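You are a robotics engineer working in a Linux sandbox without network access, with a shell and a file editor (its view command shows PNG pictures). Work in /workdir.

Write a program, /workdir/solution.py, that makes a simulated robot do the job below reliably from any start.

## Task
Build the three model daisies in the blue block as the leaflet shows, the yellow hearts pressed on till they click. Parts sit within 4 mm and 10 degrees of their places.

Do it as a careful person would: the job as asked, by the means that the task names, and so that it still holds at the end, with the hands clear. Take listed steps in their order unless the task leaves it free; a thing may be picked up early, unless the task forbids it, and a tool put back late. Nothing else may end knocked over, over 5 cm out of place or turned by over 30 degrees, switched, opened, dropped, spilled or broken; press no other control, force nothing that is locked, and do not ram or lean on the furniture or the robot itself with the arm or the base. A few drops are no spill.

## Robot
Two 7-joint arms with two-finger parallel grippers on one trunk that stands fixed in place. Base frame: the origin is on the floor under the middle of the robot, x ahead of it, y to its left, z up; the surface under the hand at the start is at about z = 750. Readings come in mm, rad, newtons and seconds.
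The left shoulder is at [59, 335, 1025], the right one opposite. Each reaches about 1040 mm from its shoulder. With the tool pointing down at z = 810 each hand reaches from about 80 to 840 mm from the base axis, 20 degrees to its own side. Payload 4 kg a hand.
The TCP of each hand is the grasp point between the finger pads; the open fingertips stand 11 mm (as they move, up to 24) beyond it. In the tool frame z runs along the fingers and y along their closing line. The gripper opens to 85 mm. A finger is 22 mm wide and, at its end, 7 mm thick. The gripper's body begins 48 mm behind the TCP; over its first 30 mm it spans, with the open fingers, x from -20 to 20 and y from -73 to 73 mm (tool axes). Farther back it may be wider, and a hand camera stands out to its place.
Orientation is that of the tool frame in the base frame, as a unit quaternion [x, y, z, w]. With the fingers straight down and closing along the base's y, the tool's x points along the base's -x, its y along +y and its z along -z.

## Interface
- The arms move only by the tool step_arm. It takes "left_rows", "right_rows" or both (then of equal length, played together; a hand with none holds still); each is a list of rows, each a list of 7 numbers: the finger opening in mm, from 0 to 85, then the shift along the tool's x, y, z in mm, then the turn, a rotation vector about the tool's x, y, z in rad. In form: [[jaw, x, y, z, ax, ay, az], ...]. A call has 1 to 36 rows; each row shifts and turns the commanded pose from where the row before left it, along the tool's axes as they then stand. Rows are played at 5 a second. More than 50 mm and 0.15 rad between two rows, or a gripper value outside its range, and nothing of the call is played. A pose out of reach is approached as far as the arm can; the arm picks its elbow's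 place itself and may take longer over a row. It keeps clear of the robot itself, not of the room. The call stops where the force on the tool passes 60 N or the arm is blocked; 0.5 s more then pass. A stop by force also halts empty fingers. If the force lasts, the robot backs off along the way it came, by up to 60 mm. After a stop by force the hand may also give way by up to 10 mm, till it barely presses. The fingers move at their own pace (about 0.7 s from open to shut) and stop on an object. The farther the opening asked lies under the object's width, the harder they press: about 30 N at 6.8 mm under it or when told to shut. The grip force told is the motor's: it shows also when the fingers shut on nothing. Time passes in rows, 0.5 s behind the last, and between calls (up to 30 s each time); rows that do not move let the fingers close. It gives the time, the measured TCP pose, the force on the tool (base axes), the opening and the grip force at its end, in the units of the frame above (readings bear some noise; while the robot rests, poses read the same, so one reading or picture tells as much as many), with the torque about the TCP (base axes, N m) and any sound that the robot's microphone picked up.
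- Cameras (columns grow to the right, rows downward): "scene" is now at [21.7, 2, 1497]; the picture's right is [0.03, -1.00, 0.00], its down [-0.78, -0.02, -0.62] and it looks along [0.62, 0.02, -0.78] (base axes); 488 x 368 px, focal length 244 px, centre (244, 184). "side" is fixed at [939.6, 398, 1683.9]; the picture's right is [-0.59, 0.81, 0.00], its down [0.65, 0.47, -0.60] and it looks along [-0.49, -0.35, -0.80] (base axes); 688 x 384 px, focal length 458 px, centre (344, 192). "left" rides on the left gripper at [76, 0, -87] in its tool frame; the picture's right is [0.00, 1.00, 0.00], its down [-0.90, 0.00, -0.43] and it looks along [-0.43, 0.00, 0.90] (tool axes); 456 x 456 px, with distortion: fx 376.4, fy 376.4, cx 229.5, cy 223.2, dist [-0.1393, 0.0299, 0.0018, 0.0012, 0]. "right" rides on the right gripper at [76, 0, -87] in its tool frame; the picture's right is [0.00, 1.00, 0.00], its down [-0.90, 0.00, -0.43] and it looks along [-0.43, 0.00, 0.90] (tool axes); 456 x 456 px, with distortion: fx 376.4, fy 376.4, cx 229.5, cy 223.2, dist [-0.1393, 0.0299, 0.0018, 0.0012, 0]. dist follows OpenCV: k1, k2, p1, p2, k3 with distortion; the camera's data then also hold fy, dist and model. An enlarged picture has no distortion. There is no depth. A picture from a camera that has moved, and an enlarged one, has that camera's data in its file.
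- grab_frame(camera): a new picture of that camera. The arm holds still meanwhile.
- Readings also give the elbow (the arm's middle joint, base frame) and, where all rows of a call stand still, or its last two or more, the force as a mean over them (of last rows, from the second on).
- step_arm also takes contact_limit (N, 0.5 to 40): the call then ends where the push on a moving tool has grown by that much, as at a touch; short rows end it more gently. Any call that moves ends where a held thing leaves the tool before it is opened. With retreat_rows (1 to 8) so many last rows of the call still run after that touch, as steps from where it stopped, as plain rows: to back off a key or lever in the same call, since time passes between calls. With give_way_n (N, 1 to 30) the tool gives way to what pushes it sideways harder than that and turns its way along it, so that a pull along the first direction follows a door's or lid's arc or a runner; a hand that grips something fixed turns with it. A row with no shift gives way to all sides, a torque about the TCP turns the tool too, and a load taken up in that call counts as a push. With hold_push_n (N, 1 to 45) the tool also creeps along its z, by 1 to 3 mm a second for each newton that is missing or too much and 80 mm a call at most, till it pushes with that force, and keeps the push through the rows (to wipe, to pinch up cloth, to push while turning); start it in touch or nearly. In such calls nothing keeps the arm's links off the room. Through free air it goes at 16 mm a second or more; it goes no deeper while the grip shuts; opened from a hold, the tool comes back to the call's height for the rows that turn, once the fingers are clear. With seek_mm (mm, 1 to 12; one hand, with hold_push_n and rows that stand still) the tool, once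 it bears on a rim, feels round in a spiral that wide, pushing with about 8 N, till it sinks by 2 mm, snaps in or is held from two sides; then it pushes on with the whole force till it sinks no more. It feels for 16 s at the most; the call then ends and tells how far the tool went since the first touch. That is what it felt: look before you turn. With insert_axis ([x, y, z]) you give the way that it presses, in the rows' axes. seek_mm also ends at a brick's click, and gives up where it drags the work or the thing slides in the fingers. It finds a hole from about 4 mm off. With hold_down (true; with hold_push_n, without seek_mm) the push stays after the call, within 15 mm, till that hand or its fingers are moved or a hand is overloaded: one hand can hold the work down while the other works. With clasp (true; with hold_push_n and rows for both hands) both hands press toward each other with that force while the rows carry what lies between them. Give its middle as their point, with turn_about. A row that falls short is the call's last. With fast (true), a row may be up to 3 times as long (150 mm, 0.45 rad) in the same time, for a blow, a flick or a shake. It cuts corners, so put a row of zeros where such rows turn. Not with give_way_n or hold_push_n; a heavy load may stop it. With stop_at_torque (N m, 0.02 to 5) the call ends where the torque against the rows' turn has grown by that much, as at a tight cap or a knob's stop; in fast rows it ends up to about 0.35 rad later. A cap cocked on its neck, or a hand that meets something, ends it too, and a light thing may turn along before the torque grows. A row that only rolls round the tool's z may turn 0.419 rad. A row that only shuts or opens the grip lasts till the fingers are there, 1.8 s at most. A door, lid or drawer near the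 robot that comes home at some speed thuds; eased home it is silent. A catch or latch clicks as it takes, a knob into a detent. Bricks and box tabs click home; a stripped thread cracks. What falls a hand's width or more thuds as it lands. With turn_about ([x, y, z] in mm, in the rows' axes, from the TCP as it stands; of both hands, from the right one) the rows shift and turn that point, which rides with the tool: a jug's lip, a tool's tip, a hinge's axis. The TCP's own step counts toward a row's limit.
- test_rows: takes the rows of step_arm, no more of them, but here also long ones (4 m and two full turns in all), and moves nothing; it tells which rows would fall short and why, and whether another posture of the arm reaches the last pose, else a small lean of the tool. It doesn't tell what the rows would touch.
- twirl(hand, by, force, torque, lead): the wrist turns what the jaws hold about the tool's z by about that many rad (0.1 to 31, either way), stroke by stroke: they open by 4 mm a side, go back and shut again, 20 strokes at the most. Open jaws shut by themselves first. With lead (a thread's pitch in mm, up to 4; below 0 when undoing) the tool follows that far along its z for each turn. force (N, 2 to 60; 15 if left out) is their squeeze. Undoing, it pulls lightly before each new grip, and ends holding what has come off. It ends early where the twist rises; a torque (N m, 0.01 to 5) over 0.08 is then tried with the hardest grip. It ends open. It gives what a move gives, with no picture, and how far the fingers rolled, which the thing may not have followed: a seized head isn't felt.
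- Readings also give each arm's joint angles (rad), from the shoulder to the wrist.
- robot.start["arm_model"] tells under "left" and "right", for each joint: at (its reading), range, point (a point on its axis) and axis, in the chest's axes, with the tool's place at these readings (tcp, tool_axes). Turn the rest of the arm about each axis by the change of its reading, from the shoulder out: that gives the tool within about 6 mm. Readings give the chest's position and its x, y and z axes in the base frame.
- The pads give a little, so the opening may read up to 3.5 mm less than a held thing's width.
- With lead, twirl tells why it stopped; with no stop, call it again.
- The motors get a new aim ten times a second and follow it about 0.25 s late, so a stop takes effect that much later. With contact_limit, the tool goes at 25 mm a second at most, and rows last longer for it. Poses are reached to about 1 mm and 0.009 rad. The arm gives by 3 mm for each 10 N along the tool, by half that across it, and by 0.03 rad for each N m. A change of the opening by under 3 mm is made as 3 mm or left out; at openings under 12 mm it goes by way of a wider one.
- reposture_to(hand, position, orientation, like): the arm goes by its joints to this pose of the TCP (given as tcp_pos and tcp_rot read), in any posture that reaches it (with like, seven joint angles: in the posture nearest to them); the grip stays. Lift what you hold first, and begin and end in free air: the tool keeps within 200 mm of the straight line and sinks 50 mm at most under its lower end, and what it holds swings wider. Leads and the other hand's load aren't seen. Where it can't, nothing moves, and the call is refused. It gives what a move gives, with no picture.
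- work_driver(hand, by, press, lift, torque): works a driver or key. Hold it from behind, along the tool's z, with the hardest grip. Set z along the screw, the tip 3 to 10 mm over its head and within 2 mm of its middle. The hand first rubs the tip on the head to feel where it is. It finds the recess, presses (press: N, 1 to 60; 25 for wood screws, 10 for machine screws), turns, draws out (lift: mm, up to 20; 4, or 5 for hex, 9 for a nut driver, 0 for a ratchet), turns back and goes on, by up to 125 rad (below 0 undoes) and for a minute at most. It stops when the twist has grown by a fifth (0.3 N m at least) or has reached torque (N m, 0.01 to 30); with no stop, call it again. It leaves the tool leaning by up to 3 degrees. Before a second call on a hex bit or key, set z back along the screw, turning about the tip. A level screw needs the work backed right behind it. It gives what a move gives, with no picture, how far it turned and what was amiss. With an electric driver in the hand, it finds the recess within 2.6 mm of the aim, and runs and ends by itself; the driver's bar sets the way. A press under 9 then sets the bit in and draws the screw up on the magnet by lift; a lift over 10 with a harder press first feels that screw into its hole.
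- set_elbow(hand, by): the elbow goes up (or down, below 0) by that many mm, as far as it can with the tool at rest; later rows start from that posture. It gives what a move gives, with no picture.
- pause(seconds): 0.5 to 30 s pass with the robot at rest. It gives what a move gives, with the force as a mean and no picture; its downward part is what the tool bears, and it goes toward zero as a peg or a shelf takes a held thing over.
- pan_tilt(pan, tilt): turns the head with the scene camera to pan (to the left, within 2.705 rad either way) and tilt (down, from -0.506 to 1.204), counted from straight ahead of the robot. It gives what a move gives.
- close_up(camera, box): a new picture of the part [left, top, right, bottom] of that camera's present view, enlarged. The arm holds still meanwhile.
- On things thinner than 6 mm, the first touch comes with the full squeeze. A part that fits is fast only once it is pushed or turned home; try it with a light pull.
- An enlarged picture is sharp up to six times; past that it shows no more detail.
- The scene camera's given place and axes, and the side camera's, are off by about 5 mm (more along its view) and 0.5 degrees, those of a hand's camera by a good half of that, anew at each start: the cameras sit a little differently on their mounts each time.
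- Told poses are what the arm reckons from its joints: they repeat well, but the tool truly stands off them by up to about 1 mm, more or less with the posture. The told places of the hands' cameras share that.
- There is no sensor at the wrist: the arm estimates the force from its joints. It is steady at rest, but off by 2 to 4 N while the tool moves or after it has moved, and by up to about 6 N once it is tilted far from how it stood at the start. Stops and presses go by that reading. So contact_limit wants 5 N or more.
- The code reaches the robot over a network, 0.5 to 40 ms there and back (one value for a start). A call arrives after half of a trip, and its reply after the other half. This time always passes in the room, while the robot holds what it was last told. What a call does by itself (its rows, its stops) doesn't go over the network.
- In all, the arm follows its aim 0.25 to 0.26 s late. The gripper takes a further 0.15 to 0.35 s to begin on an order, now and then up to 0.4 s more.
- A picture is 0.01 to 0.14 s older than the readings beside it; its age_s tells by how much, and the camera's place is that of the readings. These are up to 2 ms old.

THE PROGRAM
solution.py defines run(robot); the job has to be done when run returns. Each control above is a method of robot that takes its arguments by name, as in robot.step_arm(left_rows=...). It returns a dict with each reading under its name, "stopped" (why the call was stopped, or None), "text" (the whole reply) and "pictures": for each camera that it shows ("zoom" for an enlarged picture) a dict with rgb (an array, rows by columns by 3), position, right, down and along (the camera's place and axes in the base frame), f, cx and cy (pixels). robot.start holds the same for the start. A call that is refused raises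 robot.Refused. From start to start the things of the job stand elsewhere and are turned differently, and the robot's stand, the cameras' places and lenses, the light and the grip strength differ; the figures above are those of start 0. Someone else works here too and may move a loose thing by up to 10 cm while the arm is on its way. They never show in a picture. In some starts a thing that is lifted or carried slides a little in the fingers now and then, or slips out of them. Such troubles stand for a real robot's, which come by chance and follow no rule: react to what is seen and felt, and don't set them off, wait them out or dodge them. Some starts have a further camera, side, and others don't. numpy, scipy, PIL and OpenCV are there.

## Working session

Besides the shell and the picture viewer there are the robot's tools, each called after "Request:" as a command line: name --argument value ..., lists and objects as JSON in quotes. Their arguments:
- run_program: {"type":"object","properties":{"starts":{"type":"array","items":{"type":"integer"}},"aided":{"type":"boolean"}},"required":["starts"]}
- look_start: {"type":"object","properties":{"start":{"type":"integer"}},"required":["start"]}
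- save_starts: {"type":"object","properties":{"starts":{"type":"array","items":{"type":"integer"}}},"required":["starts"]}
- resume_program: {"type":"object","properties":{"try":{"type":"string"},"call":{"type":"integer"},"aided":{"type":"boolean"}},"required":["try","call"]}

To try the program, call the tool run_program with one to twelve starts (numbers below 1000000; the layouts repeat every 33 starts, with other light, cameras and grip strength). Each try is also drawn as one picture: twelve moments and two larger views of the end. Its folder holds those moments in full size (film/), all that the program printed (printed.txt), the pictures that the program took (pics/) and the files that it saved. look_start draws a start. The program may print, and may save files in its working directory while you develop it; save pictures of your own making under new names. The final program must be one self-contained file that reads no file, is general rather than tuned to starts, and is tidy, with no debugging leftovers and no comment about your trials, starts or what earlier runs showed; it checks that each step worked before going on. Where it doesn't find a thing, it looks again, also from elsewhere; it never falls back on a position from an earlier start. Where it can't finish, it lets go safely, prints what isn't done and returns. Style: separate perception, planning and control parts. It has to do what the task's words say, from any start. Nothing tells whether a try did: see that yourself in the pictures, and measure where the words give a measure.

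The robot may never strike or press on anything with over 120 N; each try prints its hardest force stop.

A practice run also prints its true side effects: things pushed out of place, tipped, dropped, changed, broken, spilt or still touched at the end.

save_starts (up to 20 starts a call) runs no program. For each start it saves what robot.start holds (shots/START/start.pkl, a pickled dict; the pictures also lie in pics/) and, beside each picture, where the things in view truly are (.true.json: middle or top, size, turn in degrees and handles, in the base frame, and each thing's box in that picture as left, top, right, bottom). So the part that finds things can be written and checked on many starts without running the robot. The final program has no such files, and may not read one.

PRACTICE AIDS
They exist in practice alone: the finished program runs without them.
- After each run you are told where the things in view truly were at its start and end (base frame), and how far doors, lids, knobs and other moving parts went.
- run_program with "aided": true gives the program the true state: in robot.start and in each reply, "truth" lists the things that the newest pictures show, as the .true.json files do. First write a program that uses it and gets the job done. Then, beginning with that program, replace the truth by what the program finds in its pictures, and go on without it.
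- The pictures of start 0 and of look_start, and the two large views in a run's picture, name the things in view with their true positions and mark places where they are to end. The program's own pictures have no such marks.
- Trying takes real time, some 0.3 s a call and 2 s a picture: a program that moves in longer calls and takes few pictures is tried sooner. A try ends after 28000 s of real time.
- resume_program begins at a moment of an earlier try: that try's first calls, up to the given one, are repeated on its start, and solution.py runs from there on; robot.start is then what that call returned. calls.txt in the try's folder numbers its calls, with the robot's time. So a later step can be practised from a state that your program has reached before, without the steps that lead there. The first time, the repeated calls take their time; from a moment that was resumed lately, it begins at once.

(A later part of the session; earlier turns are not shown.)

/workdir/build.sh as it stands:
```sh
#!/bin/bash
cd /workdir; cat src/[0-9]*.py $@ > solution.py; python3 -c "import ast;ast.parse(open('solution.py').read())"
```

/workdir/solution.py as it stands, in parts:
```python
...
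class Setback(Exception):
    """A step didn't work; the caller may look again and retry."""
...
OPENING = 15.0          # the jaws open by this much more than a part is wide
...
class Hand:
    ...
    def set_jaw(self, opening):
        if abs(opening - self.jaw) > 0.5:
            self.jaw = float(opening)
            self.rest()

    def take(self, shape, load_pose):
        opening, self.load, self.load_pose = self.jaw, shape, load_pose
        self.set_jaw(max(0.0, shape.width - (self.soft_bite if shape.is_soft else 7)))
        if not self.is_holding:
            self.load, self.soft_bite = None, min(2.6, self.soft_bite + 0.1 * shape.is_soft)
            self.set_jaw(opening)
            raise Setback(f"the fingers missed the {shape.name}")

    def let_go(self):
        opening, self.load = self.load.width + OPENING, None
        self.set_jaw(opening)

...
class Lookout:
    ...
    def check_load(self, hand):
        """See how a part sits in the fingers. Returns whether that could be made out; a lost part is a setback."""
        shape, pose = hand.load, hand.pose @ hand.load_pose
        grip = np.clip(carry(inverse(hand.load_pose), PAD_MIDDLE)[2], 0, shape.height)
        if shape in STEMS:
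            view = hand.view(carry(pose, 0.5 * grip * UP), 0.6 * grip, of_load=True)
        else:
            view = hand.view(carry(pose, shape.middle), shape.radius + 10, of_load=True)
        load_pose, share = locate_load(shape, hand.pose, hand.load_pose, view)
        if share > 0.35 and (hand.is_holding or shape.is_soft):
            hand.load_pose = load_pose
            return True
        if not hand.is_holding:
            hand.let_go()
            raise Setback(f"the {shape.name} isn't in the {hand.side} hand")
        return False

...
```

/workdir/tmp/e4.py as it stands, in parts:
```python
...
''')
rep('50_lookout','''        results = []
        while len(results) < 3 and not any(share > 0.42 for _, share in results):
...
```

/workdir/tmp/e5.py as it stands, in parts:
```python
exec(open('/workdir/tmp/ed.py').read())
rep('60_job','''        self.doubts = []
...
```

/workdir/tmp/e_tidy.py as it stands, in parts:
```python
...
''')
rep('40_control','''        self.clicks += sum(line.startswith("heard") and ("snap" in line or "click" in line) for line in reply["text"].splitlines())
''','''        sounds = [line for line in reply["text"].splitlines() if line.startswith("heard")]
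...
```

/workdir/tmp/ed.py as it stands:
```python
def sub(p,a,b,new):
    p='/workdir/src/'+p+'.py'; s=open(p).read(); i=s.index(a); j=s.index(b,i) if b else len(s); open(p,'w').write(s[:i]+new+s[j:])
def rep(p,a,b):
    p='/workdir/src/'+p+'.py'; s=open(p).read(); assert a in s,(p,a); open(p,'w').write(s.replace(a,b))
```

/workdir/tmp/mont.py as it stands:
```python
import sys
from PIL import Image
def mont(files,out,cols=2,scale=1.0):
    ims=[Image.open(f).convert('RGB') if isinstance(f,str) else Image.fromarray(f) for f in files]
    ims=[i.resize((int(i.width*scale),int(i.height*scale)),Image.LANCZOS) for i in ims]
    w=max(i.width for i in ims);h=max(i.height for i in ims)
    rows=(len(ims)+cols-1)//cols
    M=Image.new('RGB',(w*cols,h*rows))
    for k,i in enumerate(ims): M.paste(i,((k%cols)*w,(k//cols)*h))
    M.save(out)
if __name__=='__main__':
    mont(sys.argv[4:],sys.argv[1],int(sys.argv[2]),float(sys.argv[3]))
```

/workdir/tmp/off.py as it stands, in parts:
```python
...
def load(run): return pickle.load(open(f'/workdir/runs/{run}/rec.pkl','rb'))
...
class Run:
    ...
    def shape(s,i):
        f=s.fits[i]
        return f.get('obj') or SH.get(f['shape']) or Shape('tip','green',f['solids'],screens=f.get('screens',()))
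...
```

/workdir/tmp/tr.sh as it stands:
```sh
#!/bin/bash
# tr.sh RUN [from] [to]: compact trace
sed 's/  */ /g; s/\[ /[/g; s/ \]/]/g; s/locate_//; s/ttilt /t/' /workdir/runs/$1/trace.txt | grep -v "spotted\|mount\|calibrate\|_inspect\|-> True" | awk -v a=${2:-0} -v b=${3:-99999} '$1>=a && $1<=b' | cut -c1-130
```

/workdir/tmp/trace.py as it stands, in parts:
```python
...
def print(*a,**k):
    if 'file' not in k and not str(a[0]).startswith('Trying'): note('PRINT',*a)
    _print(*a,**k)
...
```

View /workdir/tmp/m.png

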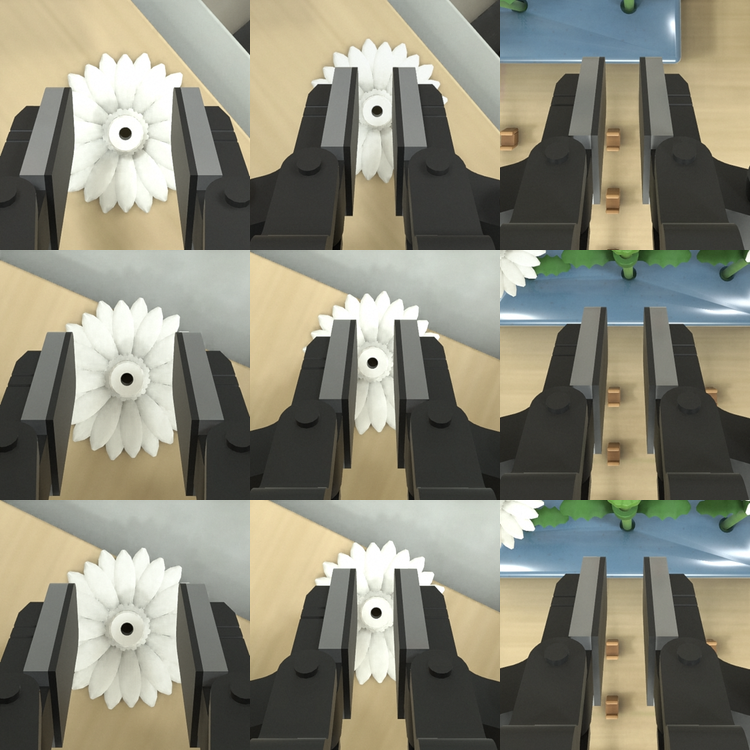

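```bash
cd /workdir; sed -n 70,110p tmp/trace.py | cut -c1-330; cat tmp/off.py | head -40 | cut -c1-220; for r in runs/027_start* runs/028_start*; do tmp/tr.sh $(basename $r) | grep -A4 "pick petal" | grep "load\|SETBACK" | cut -c1-100 | sed "s/^/${r:5:12}/"; done | awk '{print}' | head -70
```

```text
def logged(name,describe):
    f=globals()[name]
    def w(*a):
        STATE['shares']=[]; r=f(*a); shape,before,after,views=describe(r,*a)
        FITS.append(dict(name=name,clock=STATE['clock'],shape=shape.name,solids=shape.solids if shape.name=='tip' else None,screens=shape.screens,before=before,after=after,views=[v.rec for v in views],shares=STATE['shares']))
        ref=shape.middle if name!='locate_stem' else shape.points[:,2].max()*UP
        note(name,'s',' '.join('%.2f'%s for s in STATE['shares']),'NONE' if after is None else f'd {carry(after,ref)-carry(before,ref)} turn {np.degrees(Rotation.from_matrix(after[:3,:3]@before[:3,:3].T).magnitude()):.1f} tilt {angle_between(after[:3,2],UP):.1f}',verr(shape,after),f'[{len(FITS)-1}]')
        return r
    globals()[name]=w
logged('locate_part',lambda r,g,vs:(g.shape,g.pose,r and r.pose,vs))
logged('locate_block',lambda r,g,vs,re:(BLOCK,g.pose,r,vs))
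logged('relocate',lambda r,p,v:(p.shape,p.pose,r,[v]))
logged('locate_load',lambda r,sh,tool,lp,v:(sh,tool@lp,tool@r[0],[v]))
logged('locate_stem',lambda r,d,h,v:(crown(d),d.parts[0].pose,r,[v]))
logged('locate_fitted',lambda r,p,d,f,vs:(p.shape,p.pose,r,vs))
_sp=spot_parts
def spot_parts(*a):
    r=_sp(*a); note('spotted',' '.join(f'{p.shape.name[:3]}({p.middle[0]:.0f},{p.middle[1]:.0f})' for p in r)); return r
_cm=camera_mount
def camera_mount(v):
    r=_cm(v); note('mount',r[0][:3,3]-CAMERA_MOUNT[:3,3],'%.2f'%r[1]); return r
_push=Hand.push
def push(self,g):
    _push(self,g); STATE['push']=(self.pose-g)[:3,3]; note('push',(self.pose-g)[:3,3],'F',self.force)
Hand.push=push
_take=Hand.take
def take(self,*a):
    _take(self,*a); note('width',self.width,self._reading('gripper_force'))
Hand.take=take
def _sinit(self,m): Exception.__init__(self,m); note('SETBACK',m)
Setback.__init__=_sinit
_park=Crew.park
def park(self,h):
    if h.load: note('PARK WITH LOAD')
    _park(self,h)
Crew.park=park
_run=run
def run(robot):
    try: _run(robot)
    except Exception: traceback.print_exc(); note(traceback.format_exc())
    pickle.dump(LOG,open('log.pkl','wb')); pickle.dump(REC,open('rec.pkl','wb')); pickle.dump(FITS,open('fits.pkl','wb'))
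# offline helpers
import sys,pickle,json,time,glob; sys.path.insert(0,'/workdir'); sys.path.insert(0,'/workdir/tmp')
exec(''.join(open(f).read() for f in sorted(glob.glob('/workdir/src/[0-9]*.py'))))
from mont import mont
exec(open('/workdir/tmp/truth.py').read())
np.set_printoptions(precision=2,suppress=True,linewidth=200)
SH={s.name:s for s in STEMS+FITTINGS+(BLOCK,)}
def load(run): return pickle.load(open(f'/workdir/runs/{run}/rec.pkl','rb'))
def mkview(r,mount=None):
    cam=r['camera'] if mount is None else r['tool']@mount
    v=View(dict(rgb=r['rgb'],f=r['f'],cx=r['centre'][0]+.5,cy=r['centre'][1]+.5,right=cam[:3,0],down=cam[:3,1],along=cam[:3,2],position=cam[:3,3]))
    if 'hidden' in r: v.hidden=r['hidden']
    return v
def draw(v,shape,pose,gain=1.0,img=None,k=2,col=(255,0,255)):
    im=cv2.resize(np.uint8(np.clip(v.rgb*gain,0,255)),None,fx=k,fy=k,interpolation=cv2.INTER_CUBIC) if img is None else img
    if img is None and v.hidden.any():
        for c in cv2.findContours(v.hidden,cv2.RETR_LIST,cv2.CHAIN_APPROX_NONE)[0]: cv2.polylines(im,[c*k],True,(255,128,0),1)
    for P,N,c,_ in expected_edges(shape,pose,v):
        for p in v.project(P): cv2.circle(im,tuple(np.int32(((p+.5)*k-.5)*8)),8,col if c!='dark' else (0,255,255),-1,shift=3)
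    return im
def true_near(r,shape,near):
    c=[p for p in map(truth_part,r['truth'] or []) if p and p.shape is shape]
    return min(c,key=lambda p:np.linalg.norm(p.middle-near)) if c else None
def mounts(run):
    import os
    f=f'/workdir/runs/{run}/mounts.pkl'
    if not os.path.exists(f):
        R=load(run); out={}
        for side in ('left','right'):
            rs=[r for r in R if r['tag']=='fingers' and r['side']==side]
            out[side]=camera_mount({o:mkview(dict(r,tool=np.eye(4)),CAMERA_MOUNT) for o,r in zip((0.0,40.0),rs)})
        pickle.dump(out,open(f,'wb'))
    return pickle.load(open(f,'rb'))
def handview(r,M):
    v=mkview(r,M[r['side']])
    v.hidden=v.cover([carry(r['tool'],grid(*zip(*b))) for b in finger_boxes(r['width'])+HAND_BOXES[:1]])
    return v
class Run:
    def __init__(s,name):
        s.dir=f'/workdir/runs/{name}'; s.rec=load(name); s.fits=pickle.load(open(s.dir+'/fits.pkl','rb')); s.log=pickle.load(open(s.dir+'/log.pkl','rb'))
027_start1 796.2 load s 0.90 d [0.2 0.2 -0.] turn 0.2 tilt 0.2 | err [0.1 0.4 -0.3] t0 [70]
027_start1 802.0 load s 0.85 d [0. 0.2 -0.] turn 0.2 tilt 0.8 | err [0.4 -0.4 -0.6] t0 [71]
027_start1 853.5 load s 0.73 d [0.2 0.1 0.] turn 0.1 tilt 0.5 | err [0.8 0.2 -0.5] t0 [77]
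027_start1 857.5 load s 0.79 d [0.2 -0.1 -0.] turn 0.2 tilt 0.8 | err [0.6 0.2 0.] t0 [78]
027_start1 919.6 load s 0.81 d [0.1 -0.1 -0.] turn 0.1 tilt 0.3 | err [0.5 -0. -1.] t0 [84]
027_start1 924.4 load s 0.87 d [0.2 -0.1 -0.] turn 0.1 tilt 1.5 | err [0.5 -0.3 -0.5] t2 [85]
027_start11 597.4 load s 0.81 d [0. -0.9 -0.1] turn 0.1 tilt 0.6 | err [2.9 -0.8 -0.3] t0 [63]
027_start11 647.0 SETBACK the fingers missed the petal ring
027_start11 685.3 load s 0.32 d [3.1 2.5 0.4] turn 0.4 tilt 0.3 | err [2.9 2.4 45.3] t0 [72]
027_start11 714.3 load s 0.79 d [-0.4 0.1 -0.1] turn 0.2 tilt 0.6 | err [1.6 -0.4 -0.2] t0 [75]
027_start11 720.0 load s 0.76 d [-0. -0.1 -0.] turn 0.3 tilt 1.5 | err [1.3 -0.4 -0.3] t1 [76]
027_start11 774.2 load s 0.77 d [0.1 -0.2 -0.1] turn 0.2 tilt 18.2 | err [-0.2 -0.5 -1.2] t17 [82]
027_start11 778.6 load s 0.87 d [-0. -0.3 -0.] turn 0.1 tilt 2.6 | err [0.6 -0.3 -0.9] t2 [83]
027_start13 631.9 load s 0.84 d [0.2 -0.2 -0.] turn 0.2 tilt 0.2 | err [0.1 0.1 -0.6] t0 [61]
027_start13 638.4 load s 0.91 d [-0.1 0.1 -0.] turn 0.2 tilt 0.7 | err [0.9 0.1 -0.2] t0 [62]
027_start13 692.1 load s 0.94 d [-0.3 -0.2 -0.1] turn 0.1 tilt 0.3 | err [-0.3 -0.4 -0.9] t0 [68]
027_start13 697.8 load s 1.00 d [0. 0. -0.] turn 0.2 tilt 0.7 | err [0.2 -0.2 -0.7] t1 [69]
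027_start13 799.6 SETBACK the fingers missed the petal ring
027_start13 833.0 SETBACK something is in the way to the petal ring
027_start13 977.8 load s 0.79 d [0.2 -0.1 -0.] turn 0.2 tilt 0.2 | err [0. 0. -0.3] t0 [86]
027_start17 700.4 load s 0.93 d [-0. -0.1 -0.] turn 0.1 tilt 0.2 | err [-0.1 0.6 0.1] t0 [61]
027_start17 705.9 load s 0.93 d [0.1 0.1 -0.] turn 0.2 tilt 0.8 | err [0.3 0.6 0.2] t4 [62]
027_start17 760.6 load s 0.99 d [0.2 0.1 -0.] turn 0.2 tilt 0.2 | err [0.1 -0.2 -0.6] t0 [68]
027_start17 764.3 load s 0.88 d [-0. -0. 0.] turn 0.1 tilt 2.2 | err [-0.2 0.4 -0.4] t2 [69]
027_start18 690.6 load s 0.96 d [-0.1 0.2 -0.] turn 0.1 tilt 0.1 | err [-0.3 0.5 -0.7] t0 [62]
027_start18 696.9 load s 0.88 d [-0.1 -0.1 0.] turn 0.0 tilt 0.6 | err [-0.2 0.5 -0.4] t1 [63]
027_start18 749.6 load s 0.78 d [0. -0.1 -0.] turn 0.2 tilt 0.2 | err [0.9 0.1 -0.6] t0 [69]
027_start18 752.3 load s 0.76 d [0. 0.1 -0.] turn 0.2 tilt 1.5 | err [1.1 0.6 -1.] t2 [70]
027_start2 755.3 load s 0.97 d [0.2 0. 0.] turn 0.2 tilt 0.3 | err [0.7 -0. -0.1] t0 [65]
027_start2 763.8 load s 1.03 d [0.2 -0.1 -0.] turn 0.1 tilt 0.8 | err [0.4 -0.5 -0.2] t1 [66]
027_start2 830.7 load s 0.91 d [-0.4 -0.1 0.] turn 0.3 tilt 0.5 | err [0.7 -0.2 -0.9] t0 [73]
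027_start2 833.8 load s 0.92 d [-0. -0.1 -0.] turn 0.2 tilt 0.2 | err [0.3 -0.3 -0.4] t1 [74]
027_start2 887.2 load s 0.70 d [0. 0. -0.] turn 0.2 tilt 0.1 | err [0.5 -0.5 -0.1] t0 [80]
027_start2 892.1 load s 0.95 d [-0. -0.1 -0.] turn 0.3 tilt 2.2 | err [0.9 -0.5 -0.2] t2 [81]
027_start5 669.1 load s 0.93 d [0.1 0.5 -0.1] turn 0.1 tilt 0.1 | err [0.1 1. -1.] t0 [65]
027_start5 675.3 load s 0.91 d [0.1 0.1 -0.] turn 0.3 tilt 1.8 | err [0.8 -0.4 -1.3] t2 [66]
027_start5 727.5 load s 0.87 d [-0.2 -0.2 -0.] turn 0.1 tilt 0.4 | err [0.1 -0.9 -1.] t0 [72]
027_start5 732.9 load s 0.84 d [0. 0.1 -0.] turn 0.1 tilt 1.1 | err [0.5 -0.6 -0.2] t1 [73]
027_start5 789.4 load s 0.77 d [0.4 -0.1 -0.1] turn 0.2 tilt 19.7 | err [0.7 0.3 -1.3] t18 [79]
027_start5 793.6 load s 0.87 d [-0.1 -0.4 -0.] turn 0.1 tilt 1.2 | err [-0.2 -0. -1.1] t3 [80]
027_start7 652.0 load s 0.99 d [0.3 -0.1 -0.1] turn 0.2 tilt 0.3 | err [0.7 0. -0.8] t0 [63]
027_start7 659.2 load s 0.86 d [-0.1 0.2 0.] turn 0.0 tilt 0.9 | err [-0. -0.3 -0.6] t1 [64]
027_start7 724.0 load s 0.80 d [-0. 0.4 0.] turn 0.3 tilt 0.1 | err [-0.3 0.3 -0.2] t0 [70]
028_start10 794.2 load s 0.71 d [0.2 0.6 0.1] turn 0.1 tilt 0.3 | err [-0.7 0.3 -0.5] t0 [71]
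028_start10 797.8 load s 0.87 d [0.2 0. -0.] turn 0.0 tilt 0.4 | err [-0.1 0.5 -0.3] t0 [72]
028_start10 840.2 load s 0.90 d [-0.3 -0.4 0.] turn 0.1 tilt 0.1 | err [0.1 0.2 -0.6] t0 [78]
028_start10 844.8 load s 0.89 d [0.1 -0.1 0.] turn 0.0 tilt 0.9 | err [0.5 -0.4 -1.4] t1 [79]
028_start10 899.5 load s 0.97 d [-0.5 -0.2 0.] turn 0.1 tilt 0.1 | err [0.5 -0.3 -0.8] t0 [85]
028_start10 903.0 load s 0.96 d [0.1 0.1 -0.] turn 0.1 tilt 1.9 | err [1.7 -0.3 -0.5] t2 [86]
028_start12 64.3 SETBACK the fingers missed the petal ring
028_start12 151.6 SETBACK the fingers missed the petal ring
028_start12 834.9 load s 0.80 d [0. 0.1 0.] turn 0.1 tilt 17.1 | err [0.5 -0.5 -0.9] t17 [73]
028_start12 898.9 load s 0.97 d [-0.2 -0.1 0.] turn 0.1 tilt 0.4 | err [0.6 0.1 -0.2] t0 [80]
028_start12 901.6 load s 0.98 d [-0. 0.1 -0.] turn 0.0 tilt 0.6 | err [0.5 -0. -0.2] t1 [81]
028_start121077.9 load s 0.88 d [-0.5 -0.1 -0.] turn 0.1 tilt 0.2 | err [-0.8 0.1 -0.] t0 [97]
028_start121083.2 load s 0.95 d [-0.2 0.2 -0.] turn 0.2 tilt 1.4 | err [0.9 -0.1 0.6] t2 [98]
028_start15 746.2 load s 0.98 d [0.1 0.6 -0.1] turn 0.1 tilt 0.1 | err [-1.3 0.8 -0.7] t0 [69]
028_start15 754.7 load s 0.98 d [-0. -0.2 -0.] turn 0.1 tilt 0.4 | err [0.8 -1. -0.7] t0 [70]
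028_start15 801.2 load s 0.73 d [0. 0.1 0.] turn 0.0 tilt 20.3 | err [-1.4 1.3 -0.7] t19 [76]
028_start15 850.2 load s 0.80 d [0.2 0.1 0.] turn 0.0 tilt 21.6 | err [-0.6 0.9 -0.7] t20 [83]
028_start15 855.1 load s 0.98 d [0.1 0.1 -0.] turn 0.2 tilt 2.1 | err [-0.2 -1.1 -2.3] t2 [84]
028_start17 657.5 load s 0.78 d [0.2 -0.3 -0.1] turn 0.2 tilt 0.1 | err [0. -0.2 -0.1] t0 [61]
028_start17 660.7 load s 0.92 d [-0.1 0.1 -0.] turn 0.1 tilt 0.7 | err [0.3 -0.3 -0.4] t1 [62]
028_start17 713.1 load s 0.98 d [0.5 -0.1 -0.] turn 0.1 tilt 0.2 | err [0.3 -0.3 -0.1] t0 [68]
028_start17 716.2 load s 0.93 d [-0. -0. 0.] turn 0.0 tilt 1.3 | err [0.7 0.3 0.2] t2 [69]
028_start17 772.5 load s 0.63 d [0.3 0.9 0.1] turn 0.1 tilt 0.3 | err [0.4 -0.4 -0.6] t0 [75]
028_start17 777.2 load s 0.80 d [0.5 -0.1 -0.1] turn 0.2 tilt 1.6 | err [-0. -0.3 -1.4] t2 [76]
028_start18 710.9 load s 0.91 d [-0.2 0.6 -0.1] turn 0.2 tilt 0.4 | err [0.1 0.9 -0.1] t0 [71]
028_start18 770.4 load s 0.84 d [0.1 -0. -0.] turn 0.2 tilt 0.4 | err [0.4 0.4 -0.5] t0 [78]
028_start18 772.5 load s 0.79 d [-0. -0. -0.] turn 0.1 tilt 2.6 | err [0.8 0.5 -0.7] t2 [79]
```

```bash
cd /workdir; cat > tmp/e6.py <<'EOF'
exec(open('/workdir/tmp/ed.py').read())
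rep('50_lookout','''        if share > 0.35 and (hand.is_holding or shape.is_soft):
''','''        if share > 0.35 and hand.is_holding or share > 0.55 and shape.is_soft:
''')
rep('50_lookout','''            hand.let_go()
            raise Setback(f"the {shape.name} isn't in''','''            hand.note_miss(shape.width + OPENING)
            raise Setback(f"the {shape.name} isn't in''')
rep('40_control','''            self.load, self.soft_bite = None, min(2.6, self.soft_bite + 0.1 * shape.is_soft)
            self.set_jaw(opening)
            raise Setback(f"the fingers missed the {shape.name}")
''','''            self.note_miss(opening)
            raise Setback(f"the fingers missed the {shape.name}")

    def note_miss(self, opening):
        """Open the empty fingers. If it was a soft part that got away, the next is gripped a little more firmly."""
        self.load, self.soft_bite = None, min(2.6, self.soft_bite + 0.1 * self.load.is_soft)
        self.set_jaw(opening)
''')
EOF
python3 tmp/e6.py; ./build.sh; python3 tmp/lint.py; awk 'length>120' solution.py
python3 - <<'EOF'
import pickle,glob,sys
exec(open('/workdir/tmp/off.py').read())
out=[]
for d in sorted(glob.glob('/workdir/runs/02[78]_*')):
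    F=pickle.load(open(d+'/fits.pkl','rb')); R=pickle.load(open(d+'/rec.pkl','rb'))
    for f in F:
        if f['name']=='locate_load' and f['shape']=='petal ring' and 'slide_home' in R[f['views'][0]]['ctx']: out.append(round(float(f['shares'][0]),2))
print(sorted(out))
EOF
```

```text
unused local options load_pose
2278 'builder.doubts.values()) or "All three daisies are built.")\n'
[0.8, 0.8, 0.82, 0.86, 0.87, 0.87, 0.87, 0.88, 0.89, 0.9, 0.9, 0.91, 0.91, 0.91, 0.92, 0.92, 0.93, 0.93, 0.93, 0.93, 0.93, 0.94, 0.94, 0.94, 0.94, 0.95, 0.95, 0.96, 0.97, 0.97, 0.97, 0.98, 0.98, 0.98, 0.98, 0.98, 0.98, 0.99, 0.99, 0.99, 1.0, 1.01, 1.02]
```

```bash
cd /workdir; cp solution.py tmp/solution_034.py
```

```text
(no output)
```

Request:
run_program --starts '[39,42,71,76,79,85]'

```text
start 39: the program ran to its end; ended at 1324 s after 727 calls; force stops 0; side effects: none; picture: runs/034_start39/film.png
truly, at the start (base frame, mm): stoneware flower block middle [495.0, 70.0, 779.0], turned -90.0 degrees; short daisy stem middle [304.0, 37.0, 778.0], turned 0.0 degrees; daisy leaf pair middle [524.0, 372.0, 769.0], turned 67.0 degrees; daisy calyx middle [447.0, 359.0, 768.0], turned 34.0 degrees; daisy petal ring middle [390.0, -193.0, 768.0], turned 8.0 degrees; tall daisy stem middle [394.0, 72.0, 778.0], turned 0.0 degrees; daisy leaf pair middle [283.0, 277.0, 769.0], turned 5.0 degrees; daisy calyx middle [386.0, 388.0, 768.0], turned -35.0 degrees; daisy petal ring middle [410.0, -115.0, 768.0], turned -90.0 degrees; medium daisy stem middle [349.0, 54.0, 778.0], turned 0.0 degrees; daisy leaf pair middle [300.0, 171.0, 769.0], turned -170.0 degrees; daisy calyx middle [416.0, 490.0, 755.0], turned -130.0 degrees; daisy petal ring middle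 [528.0, -201.0, 768.0], turned 21.0 degrees; daisy heart middle [289.0, -173.0, 770.0], turned -90.0 degrees; daisy heart middle [468.0, -270.0, 770.0], turned 179.0 degrees; daisy heart middle [280.0, -324.0, 760.0], turned 10.0 degrees
truly, at the end (base frame, mm): stoneware flower block middle [495.0, 70.0, 779.0], turned -90.0 degrees; short daisy stem middle [495.0, 150.0, 839.0], turned 59.0 degrees; daisy leaf pair middle [494.0, -10.0, 870.0], turned -90.0 degrees; daisy calyx middle [495.0, 150.0, 889.0], turned -66.0 degrees; daisy petal ring middle [495.0, 150.0, 900.0], turned -127.0 degrees; tall daisy stem middle [495.0, 70.0, 874.0], turned -65.0 degrees; daisy leaf pair middle [494.0, 150.0, 835.0], turned 90.0 degrees; daisy calyx middle [495.0, 70.0, 959.0], turned 173.0 degrees; daisy petal ring middle [495.0, 70.0, 970.0], turned 81.0 degrees; medium daisy stem middle [494.0, -10.0, 856.0], turned 78.0 degrees; daisy leaf pair middle [495.0, 70.0, 905.0], turned 91.0 degrees; daisy calyx middle [494.0, -10.0, 924.0], turned 121.0 degrees; daisy petal ring middle [494.0, -10.0, 935.0], turned 107.0 degrees; daisy heart middle [494.0, -10.0, 941.0], turned 160.0 degrees; daisy heart middle [495.0, 150.0, 906.0], turned -143.0 degrees; daisy heart middle [495.0, 70.0, 976.0], turned -95.0 degrees
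Trying again: the left hand stopped in row 7 (left hand): the held thing left the tool; the commanded pose is now the measured one
Trying again: there is no way to take the tall stem
Trying again: the left hand stopped in row 6 (left hand): the held thing left the tool; the commanded pose is now the measured one
Trying again: the petal ring isn't in the left hand
All three daisies are built.

start 42: the program ran to its end; ended at 1188 s after 611 calls; force stops 0; side effects: none; picture: runs/034_start42/film.png
truly, at the start (base frame, mm): stoneware flower block middle [495.0, -80.0, 779.0], turned -90.0 degrees; short daisy stem middle [304.0, -113.0, 778.0], turned 0.0 degrees; daisy leaf pair middle [439.0, 158.0, 769.0], turned -29.0 degrees; daisy calyx middle [580.0, 164.0, 768.0], turned 158.0 degrees; daisy petal ring middle [290.0, -257.0, 768.0], turned 35.0 degrees; tall daisy stem middle [394.0, -78.0, 778.0], turned 0.0 degrees; daisy leaf pair middle [443.0, 258.0, 769.0], turned -75.0 degrees; daisy calyx middle [238.0, 51.0, 758.0], turned -108.0 degrees; daisy petal ring middle [388.0, -235.0, 768.0], turned -170.0 degrees; medium daisy stem middle [349.0, -96.0, 778.0], turned 0.0 degrees; daisy leaf pair middle [502.0, 166.0, 769.0], turned 90.0 degrees; daisy calyx middle [375.0, 67.0, 768.0], turned -117.0 degrees; daisy petal ring middle [499.0, -408.0, 768.0], turned 163.0 degrees; daisy heart middle [420.0, -305.0, 770.0], turned -29.0 degrees; daisy heart middle [435.0, -372.0, 770.0], turned -88.0 degrees; daisy heart middle [468.0, -321.0, 770.0], turned 84.0 degrees
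truly, at the end (base frame, mm): stoneware flower block middle [495.0, -80.0, 779.0], turned -90.0 degrees; short daisy stem middle [495.0, 1.0, 839.0], turned 30.0 degrees; daisy leaf pair middle [495.0, -160.0, 870.0], turned 90.0 degrees; daisy calyx middle [495.0, 1.0, 889.0], turned -143.0 degrees; daisy petal ring middle [496.0, -159.0, 935.0], turned 173.0 degrees; tall daisy stem middle [495.0, -80.0, 874.0], turned 15.0 degrees; daisy leaf pair middle [495.0, 1.0, 835.0], turned 90.0 degrees; daisy calyx middle [496.0, -80.0, 959.0], turned 97.0 degrees; daisy petal ring middle [495.0, 1.0, 900.0], turned 0.0 degrees; medium daisy stem middle [495.0, -159.0, 856.0], turned 16.0 degrees; daisy leaf pair middle [495.0, -80.0, 905.0], turned -90.0 degrees; daisy calyx middle [496.0, -159.0, 924.0], turned 18.0 degrees; daisy petal ring middle [495.0, -80.0, 970.0], turned -132.0 degrees; daisy heart middle [495.0, -80.0, 976.0], turned -101.0 degrees; daisy heart middle [495.0, 1.0, 906.0], turned -71.0 degrees; daisy heart middle [495.0, -159.0, 941.0], turned 21.0 degrees
All three daisies are built.

start 71: the program ran to its end; ended at 1163 s after 579 calls; force stops 0; side effects: none; picture: runs/034_start71/film.png
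truly, at the start (base frame, mm): stoneware flower block middle [595.0, 20.0, 779.0], turned -90.0 degrees; short daisy stem middle [404.0, -13.0, 778.0], turned 0.0 degrees; daisy leaf pair middle [449.0, 302.0, 769.0], turned -75.0 degrees; daisy calyx middle [513.0, 203.0, 768.0], turned 116.0 degrees; daisy petal ring middle [383.0, -188.0, 768.0], turned -173.0 degrees; tall daisy stem middle [494.0, 22.0, 778.0], turned 0.0 degrees; daisy leaf pair middle [626.0, 248.0, 769.0], turned -104.0 degrees; daisy calyx middle [344.0, 347.0, 755.0], turned -123.0 degrees; daisy petal ring middle [525.0, -340.0, 765.0], turned -134.0 degrees; medium daisy stem middle [449.0, 4.0, 778.0], turned 0.0 degrees; daisy leaf pair middle [434.0, 166.0, 769.0], turned 139.0 degrees; daisy calyx middle [522.0, 322.0, 768.0], turned 75.0 degrees; daisy petal ring middle [605.0, -165.0, 768.0], turned -90.0 degrees; daisy heart middle [390.0, -254.0, 770.0], turned 149.0 degrees; daisy heart middle [444.0, -317.0, 770.0], turned -114.0 degrees; daisy heart middle [568.0, -232.0, 770.0], turned 14.0 degrees
truly, at the end (base frame, mm): stoneware flower block middle [595.0, 20.0, 779.0], turned -90.0 degrees; short daisy stem middle [595.0, 100.0, 839.0], turned 45.0 degrees; daisy leaf pair middle [595.0, -60.0, 870.0], turned -90.0 degrees; daisy calyx middle [595.0, 20.0, 959.0], turned 24.0 degrees; daisy petal ring middle [595.0, 100.0, 900.0], turned -88.0 degrees; tall daisy stem middle [595.0, 21.0, 874.0], turned 33.0 degrees; daisy leaf pair middle [594.0, 100.0, 835.0], turned 90.0 degrees; daisy calyx middle [595.0, 100.0, 889.0], turned 60.0 degrees; daisy petal ring middle [595.0, 20.0, 970.0], turned -37.0 degrees; medium daisy stem middle [595.0, -60.0, 856.0],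 turned 61.0 degrees; daisy leaf pair middle [595.0, 20.0, 905.0], turned 91.0 degrees; daisy calyx middle [594.0, -60.0, 924.0], turned 17.0 degrees; daisy petal ring middle [594.0, -60.0, 935.0], turned 176.0 degrees; daisy heart middle [595.0, 20.0, 976.0], turned -128.0 degrees; daisy heart middle [595.0, -60.0, 941.0], turned 42.0 degrees; daisy heart middle [595.0, 100.0, 906.0], turned -33.0 degrees
All three daisies are built.

start 76: the program ran to its end; ended at 1284 s after 639 calls; force stops 0; side effects: none; picture: runs/034_start76/film.png
truly, at the start (base frame, mm): stoneware flower block middle [595.0, -30.0, 779.0], turned -90.0 degrees; short daisy stem middle [404.0, -63.0, 778.0], turned 0.0 degrees; daisy leaf pair middle [384.0, 289.0, 769.0], turned -172.0 degrees; daisy calyx middle [391.0, 139.0, 768.0], turned -47.0 degrees; daisy petal ring middle [380.0, -192.0, 768.0], turned -146.0 degrees; tall daisy stem middle [494.0, -28.0, 778.0], turned 0.0 degrees; daisy leaf pair middle [568.0, 346.0, 763.0], turned -125.0 degrees; daisy calyx middle [520.0, 130.0, 768.0], turned 88.0 degrees; daisy petal ring middle [519.0, -224.0, 768.0], turned 77.0 degrees; medium daisy stem middle [449.0, -46.0, 778.0], turned 0.0 degrees; daisy leaf pair middle [572.0, 283.0, 769.0], turned 175.0 degrees; daisy calyx middle [373.0, 215.0, 768.0], turned -13.0 degrees; daisy petal ring middle [666.0, -304.0, 768.0], turned -87.0 degrees; daisy heart middle [448.0, -378.0, 770.0], turned 159.0 degrees; daisy heart middle [433.0, -285.0, 770.0], turned 50.0 degrees; daisy heart middle [564.0, -340.0, 770.0], turned 29.0 degrees
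truly, at the end (base frame, mm): stoneware flower block middle [595.0, -30.0, 779.0], turned -90.0 degrees; short daisy stem middle [595.0, 50.0, 839.0], turned 28.0 degrees; daisy leaf pair middle [595.0, 50.0, 835.0], turned -90.0 degrees; daisy calyx middle [595.0, -109.0, 924.0], turned 80.0 degrees; daisy petal ring middle [595.0, 50.0, 900.0], turned -57.0 degrees; tall daisy stem middle [595.0, -30.0, 874.0], turned 14.0 degrees; daisy leaf pair middle [595.0, -30.0, 905.0], turned -91.0 degrees; daisy calyx middle [596.0, 51.0, 889.0], turned 112.0 degrees; daisy petal ring middle [595.0, -109.0, 935.0], turned 85.0 degrees; medium daisy stem middle [595.0, -109.0, 856.0], turned 5.0 degrees; daisy leaf pair middle [595.0, -109.0, 870.0], turned -91.0 degrees; daisy calyx middle [596.0, -30.0, 959.0], turned -162.0 degrees; daisy petal ring middle [595.0, -30.0, 970.0], turned -173.0 degrees; daisy heart middle [595.0, -109.0, 941.0], turned -58.0 degrees; daisy heart middle [595.0, -30.0, 976.0], turned 129.0 degrees; daisy heart middle [595.0, 50.0, 906.0], turned 10.0 degrees
Trying again: the petal ring isn't in the right hand
All three daisies are built.

start 79: the program ran to its end; ended at 1204 s after 623 calls; force stops 0; side effects: none; picture: runs/034_start79/film.png
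truly, at the start (base frame, mm): stoneware flower block middle [545.0, 70.0, 779.0], turned -90.0 degrees; short daisy stem middle [354.0, 37.0, 778.0], turned 0.0 degrees; daisy leaf pair middle [367.0, 411.0, 769.0], turned 40.0 degrees; daisy calyx middle [330.0, 300.0, 768.0], turned 146.0 degrees; daisy petal ring middle [330.0, -139.0, 768.0], turned 14.0 degrees; tall daisy stem middle [444.0, 72.0, 778.0], turned 0.0 degrees; daisy leaf pair middle [411.0, 294.0, 769.0], turned 178.0 degrees; daisy calyx middle [321.0, 246.0, 768.0], turned 159.0 degrees; daisy petal ring middle [424.0, -90.0, 768.0], turned -50.0 degrees; medium daisy stem middle [399.0, 54.0, 778.0], turned 0.0 degrees; daisy leaf pair middle [375.0, 172.0, 769.0], turned -13.0 degrees; daisy calyx middle [438.0, 208.0, 768.0], turned -17.0 degrees; daisy petal ring middle [591.0, -261.0, 768.0], turned -135.0 degrees; daisy heart middle [340.0, -204.0, 770.0], turned 118.0 degrees; daisy heart middle [475.0, -313.0, 758.0], turned 20.0 degrees; daisy heart middle [339.0, -251.0, 770.0], turned -72.0 degrees
truly, at the end (base frame, mm): stoneware flower block middle [545.0, 70.0, 779.0], turned -90.0 degrees; short daisy stem middle [545.0, 150.0, 839.0], turned 44.0 degrees; daisy leaf pair middle [545.0, 150.0, 835.0], turned 90.0 degrees; daisy calyx middle [545.0, 71.0, 959.0], turned 35.0 degrees; daisy petal ring middle [545.0, 70.0, 970.0], turned 145.0 degrees; tall daisy stem middle [545.0, 70.0, 874.0], turned 30.0 degrees; daisy leaf pair middle [545.0, 70.0, 905.0], turned -90.0 degrees; daisy calyx middle [545.0, -9.0, 924.0], turned 0.0 degrees; daisy petal ring middle [545.0, 151.0, 900.0], turned 171.0 degrees; medium daisy stem middle [545.0, -10.0, 856.0], turned 80.0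 degrees; daisy leaf pair middle [545.0, -10.0, 870.0], turned -91.0 degrees; daisy calyx middle [545.0, 150.0, 889.0], turned -116.0 degrees; daisy petal ring middle [545.0, -9.0, 935.0], turned -116.0 degrees; daisy heart middle [545.0, -10.0, 941.0], turned 40.0 degrees; daisy heart middle [545.0, 70.0, 976.0], turned 127.0 degrees; daisy heart middle [545.0, 150.0, 906.0], turned -6.0 degrees
Trying again: the petal ring isn't in the left hand
All three daisies are built.

start 85: the program ran to its end; ended at 1639 s after 815 calls; force stops 0; side effects: none; picture: runs/034_start85/film.png
truly, at the start (base frame, mm): stoneware flower block middle [645.0, -30.0, 779.0], turned -90.0 degrees; short daisy stem middle [454.0, -63.0, 778.0], turned 0.0 degrees; daisy leaf pair middle [426.0, 255.0, 769.0], turned 126.0 degrees; daisy calyx middle [445.0, 84.0, 768.0], turned -118.0 degrees; daisy petal ring middle [448.0, -196.0, 768.0], turned 103.0 degrees; tall daisy stem middle [544.0, -28.0, 778.0], turned 0.0 degrees; daisy leaf pair middle [556.0, 318.0, 769.0], turned -37.0 degrees; daisy calyx middle [497.0, 143.0, 768.0], turned 20.0 degrees; daisy petal ring middle [560.0, -215.0, 768.0], turned -90.0 degrees; medium daisy stem middle [499.0, -46.0, 778.0], turned 0.0 degrees; daisy leaf pair middle [651.0, 297.0, 769.0], turned -76.0 degrees; daisy calyx middle [584.0, 113.0, 768.0], turned -91.0 degrees; daisy petal ring middle [655.0, -215.0, 768.0], turned -90.0 degrees; daisy heart middle [624.0, -365.0, 770.0], turned -79.0 degrees; daisy heart middle [445.0, -406.0, 761.0], turned -17.0 degrees; daisy heart middle [453.0, -327.0, 770.0], turned 96.0 degrees
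truly, at the end (base frame, mm): stoneware flower block middle [645.0, -30.0, 779.0], turned -90.0 degrees; short daisy stem middle [645.0, 50.0, 839.0], turned -46.0 degrees; daisy leaf pair middle [645.0, -110.0, 870.0], turned 90.0 degrees; daisy calyx middle [645.0, -30.0, 959.0], turned 156.0 degrees; daisy petal ring middle [644.0, -30.0, 970.0], turned -111.0 degrees; tall daisy stem middle [645.0, -30.0, 874.0], turned 30.0 degrees; daisy leaf pair middle [645.0, 50.0, 835.0], turned 89.0 degrees; daisy calyx middle [646.0, -110.0, 924.0], turned 147.0 degrees; daisy petal ring middle [645.0, 50.0, 900.0], turned -97.0 degrees; medium daisy stem middle [645.0, -110.0, 856.0], turned -1.0 degrees; daisy leaf pair middle [645.0, -30.0, 905.0], turned -89.0 degrees; daisy calyx middle [645.0, 50.0, 889.0], turned -8.0 degrees; daisy petal ring middle [645.0, -110.0, 935.0], turned -158.0 degrees; daisy heart middle [645.0, 50.0, 906.0], turned -173.0 degrees; daisy heart middle [645.0, -30.0, 976.0], turned -19.0 degrees; daisy heart middle [645.0, -110.0, 941.0], turned -97.0 degrees
Trying again: the left hand stopped in row 4 (left hand): the held thing left the tool; the commanded pose is now the measured one
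Trying again: the petal ring isn't in the right hand
Trying again: the petal ring isn't in the left hand
All three daisies are built.
```

```bash
cd /workdir; cmp solution.py tmp/solution_034.py && cmp solution.py runs/034_start39/solution.py && echo same
```

```text
same
```

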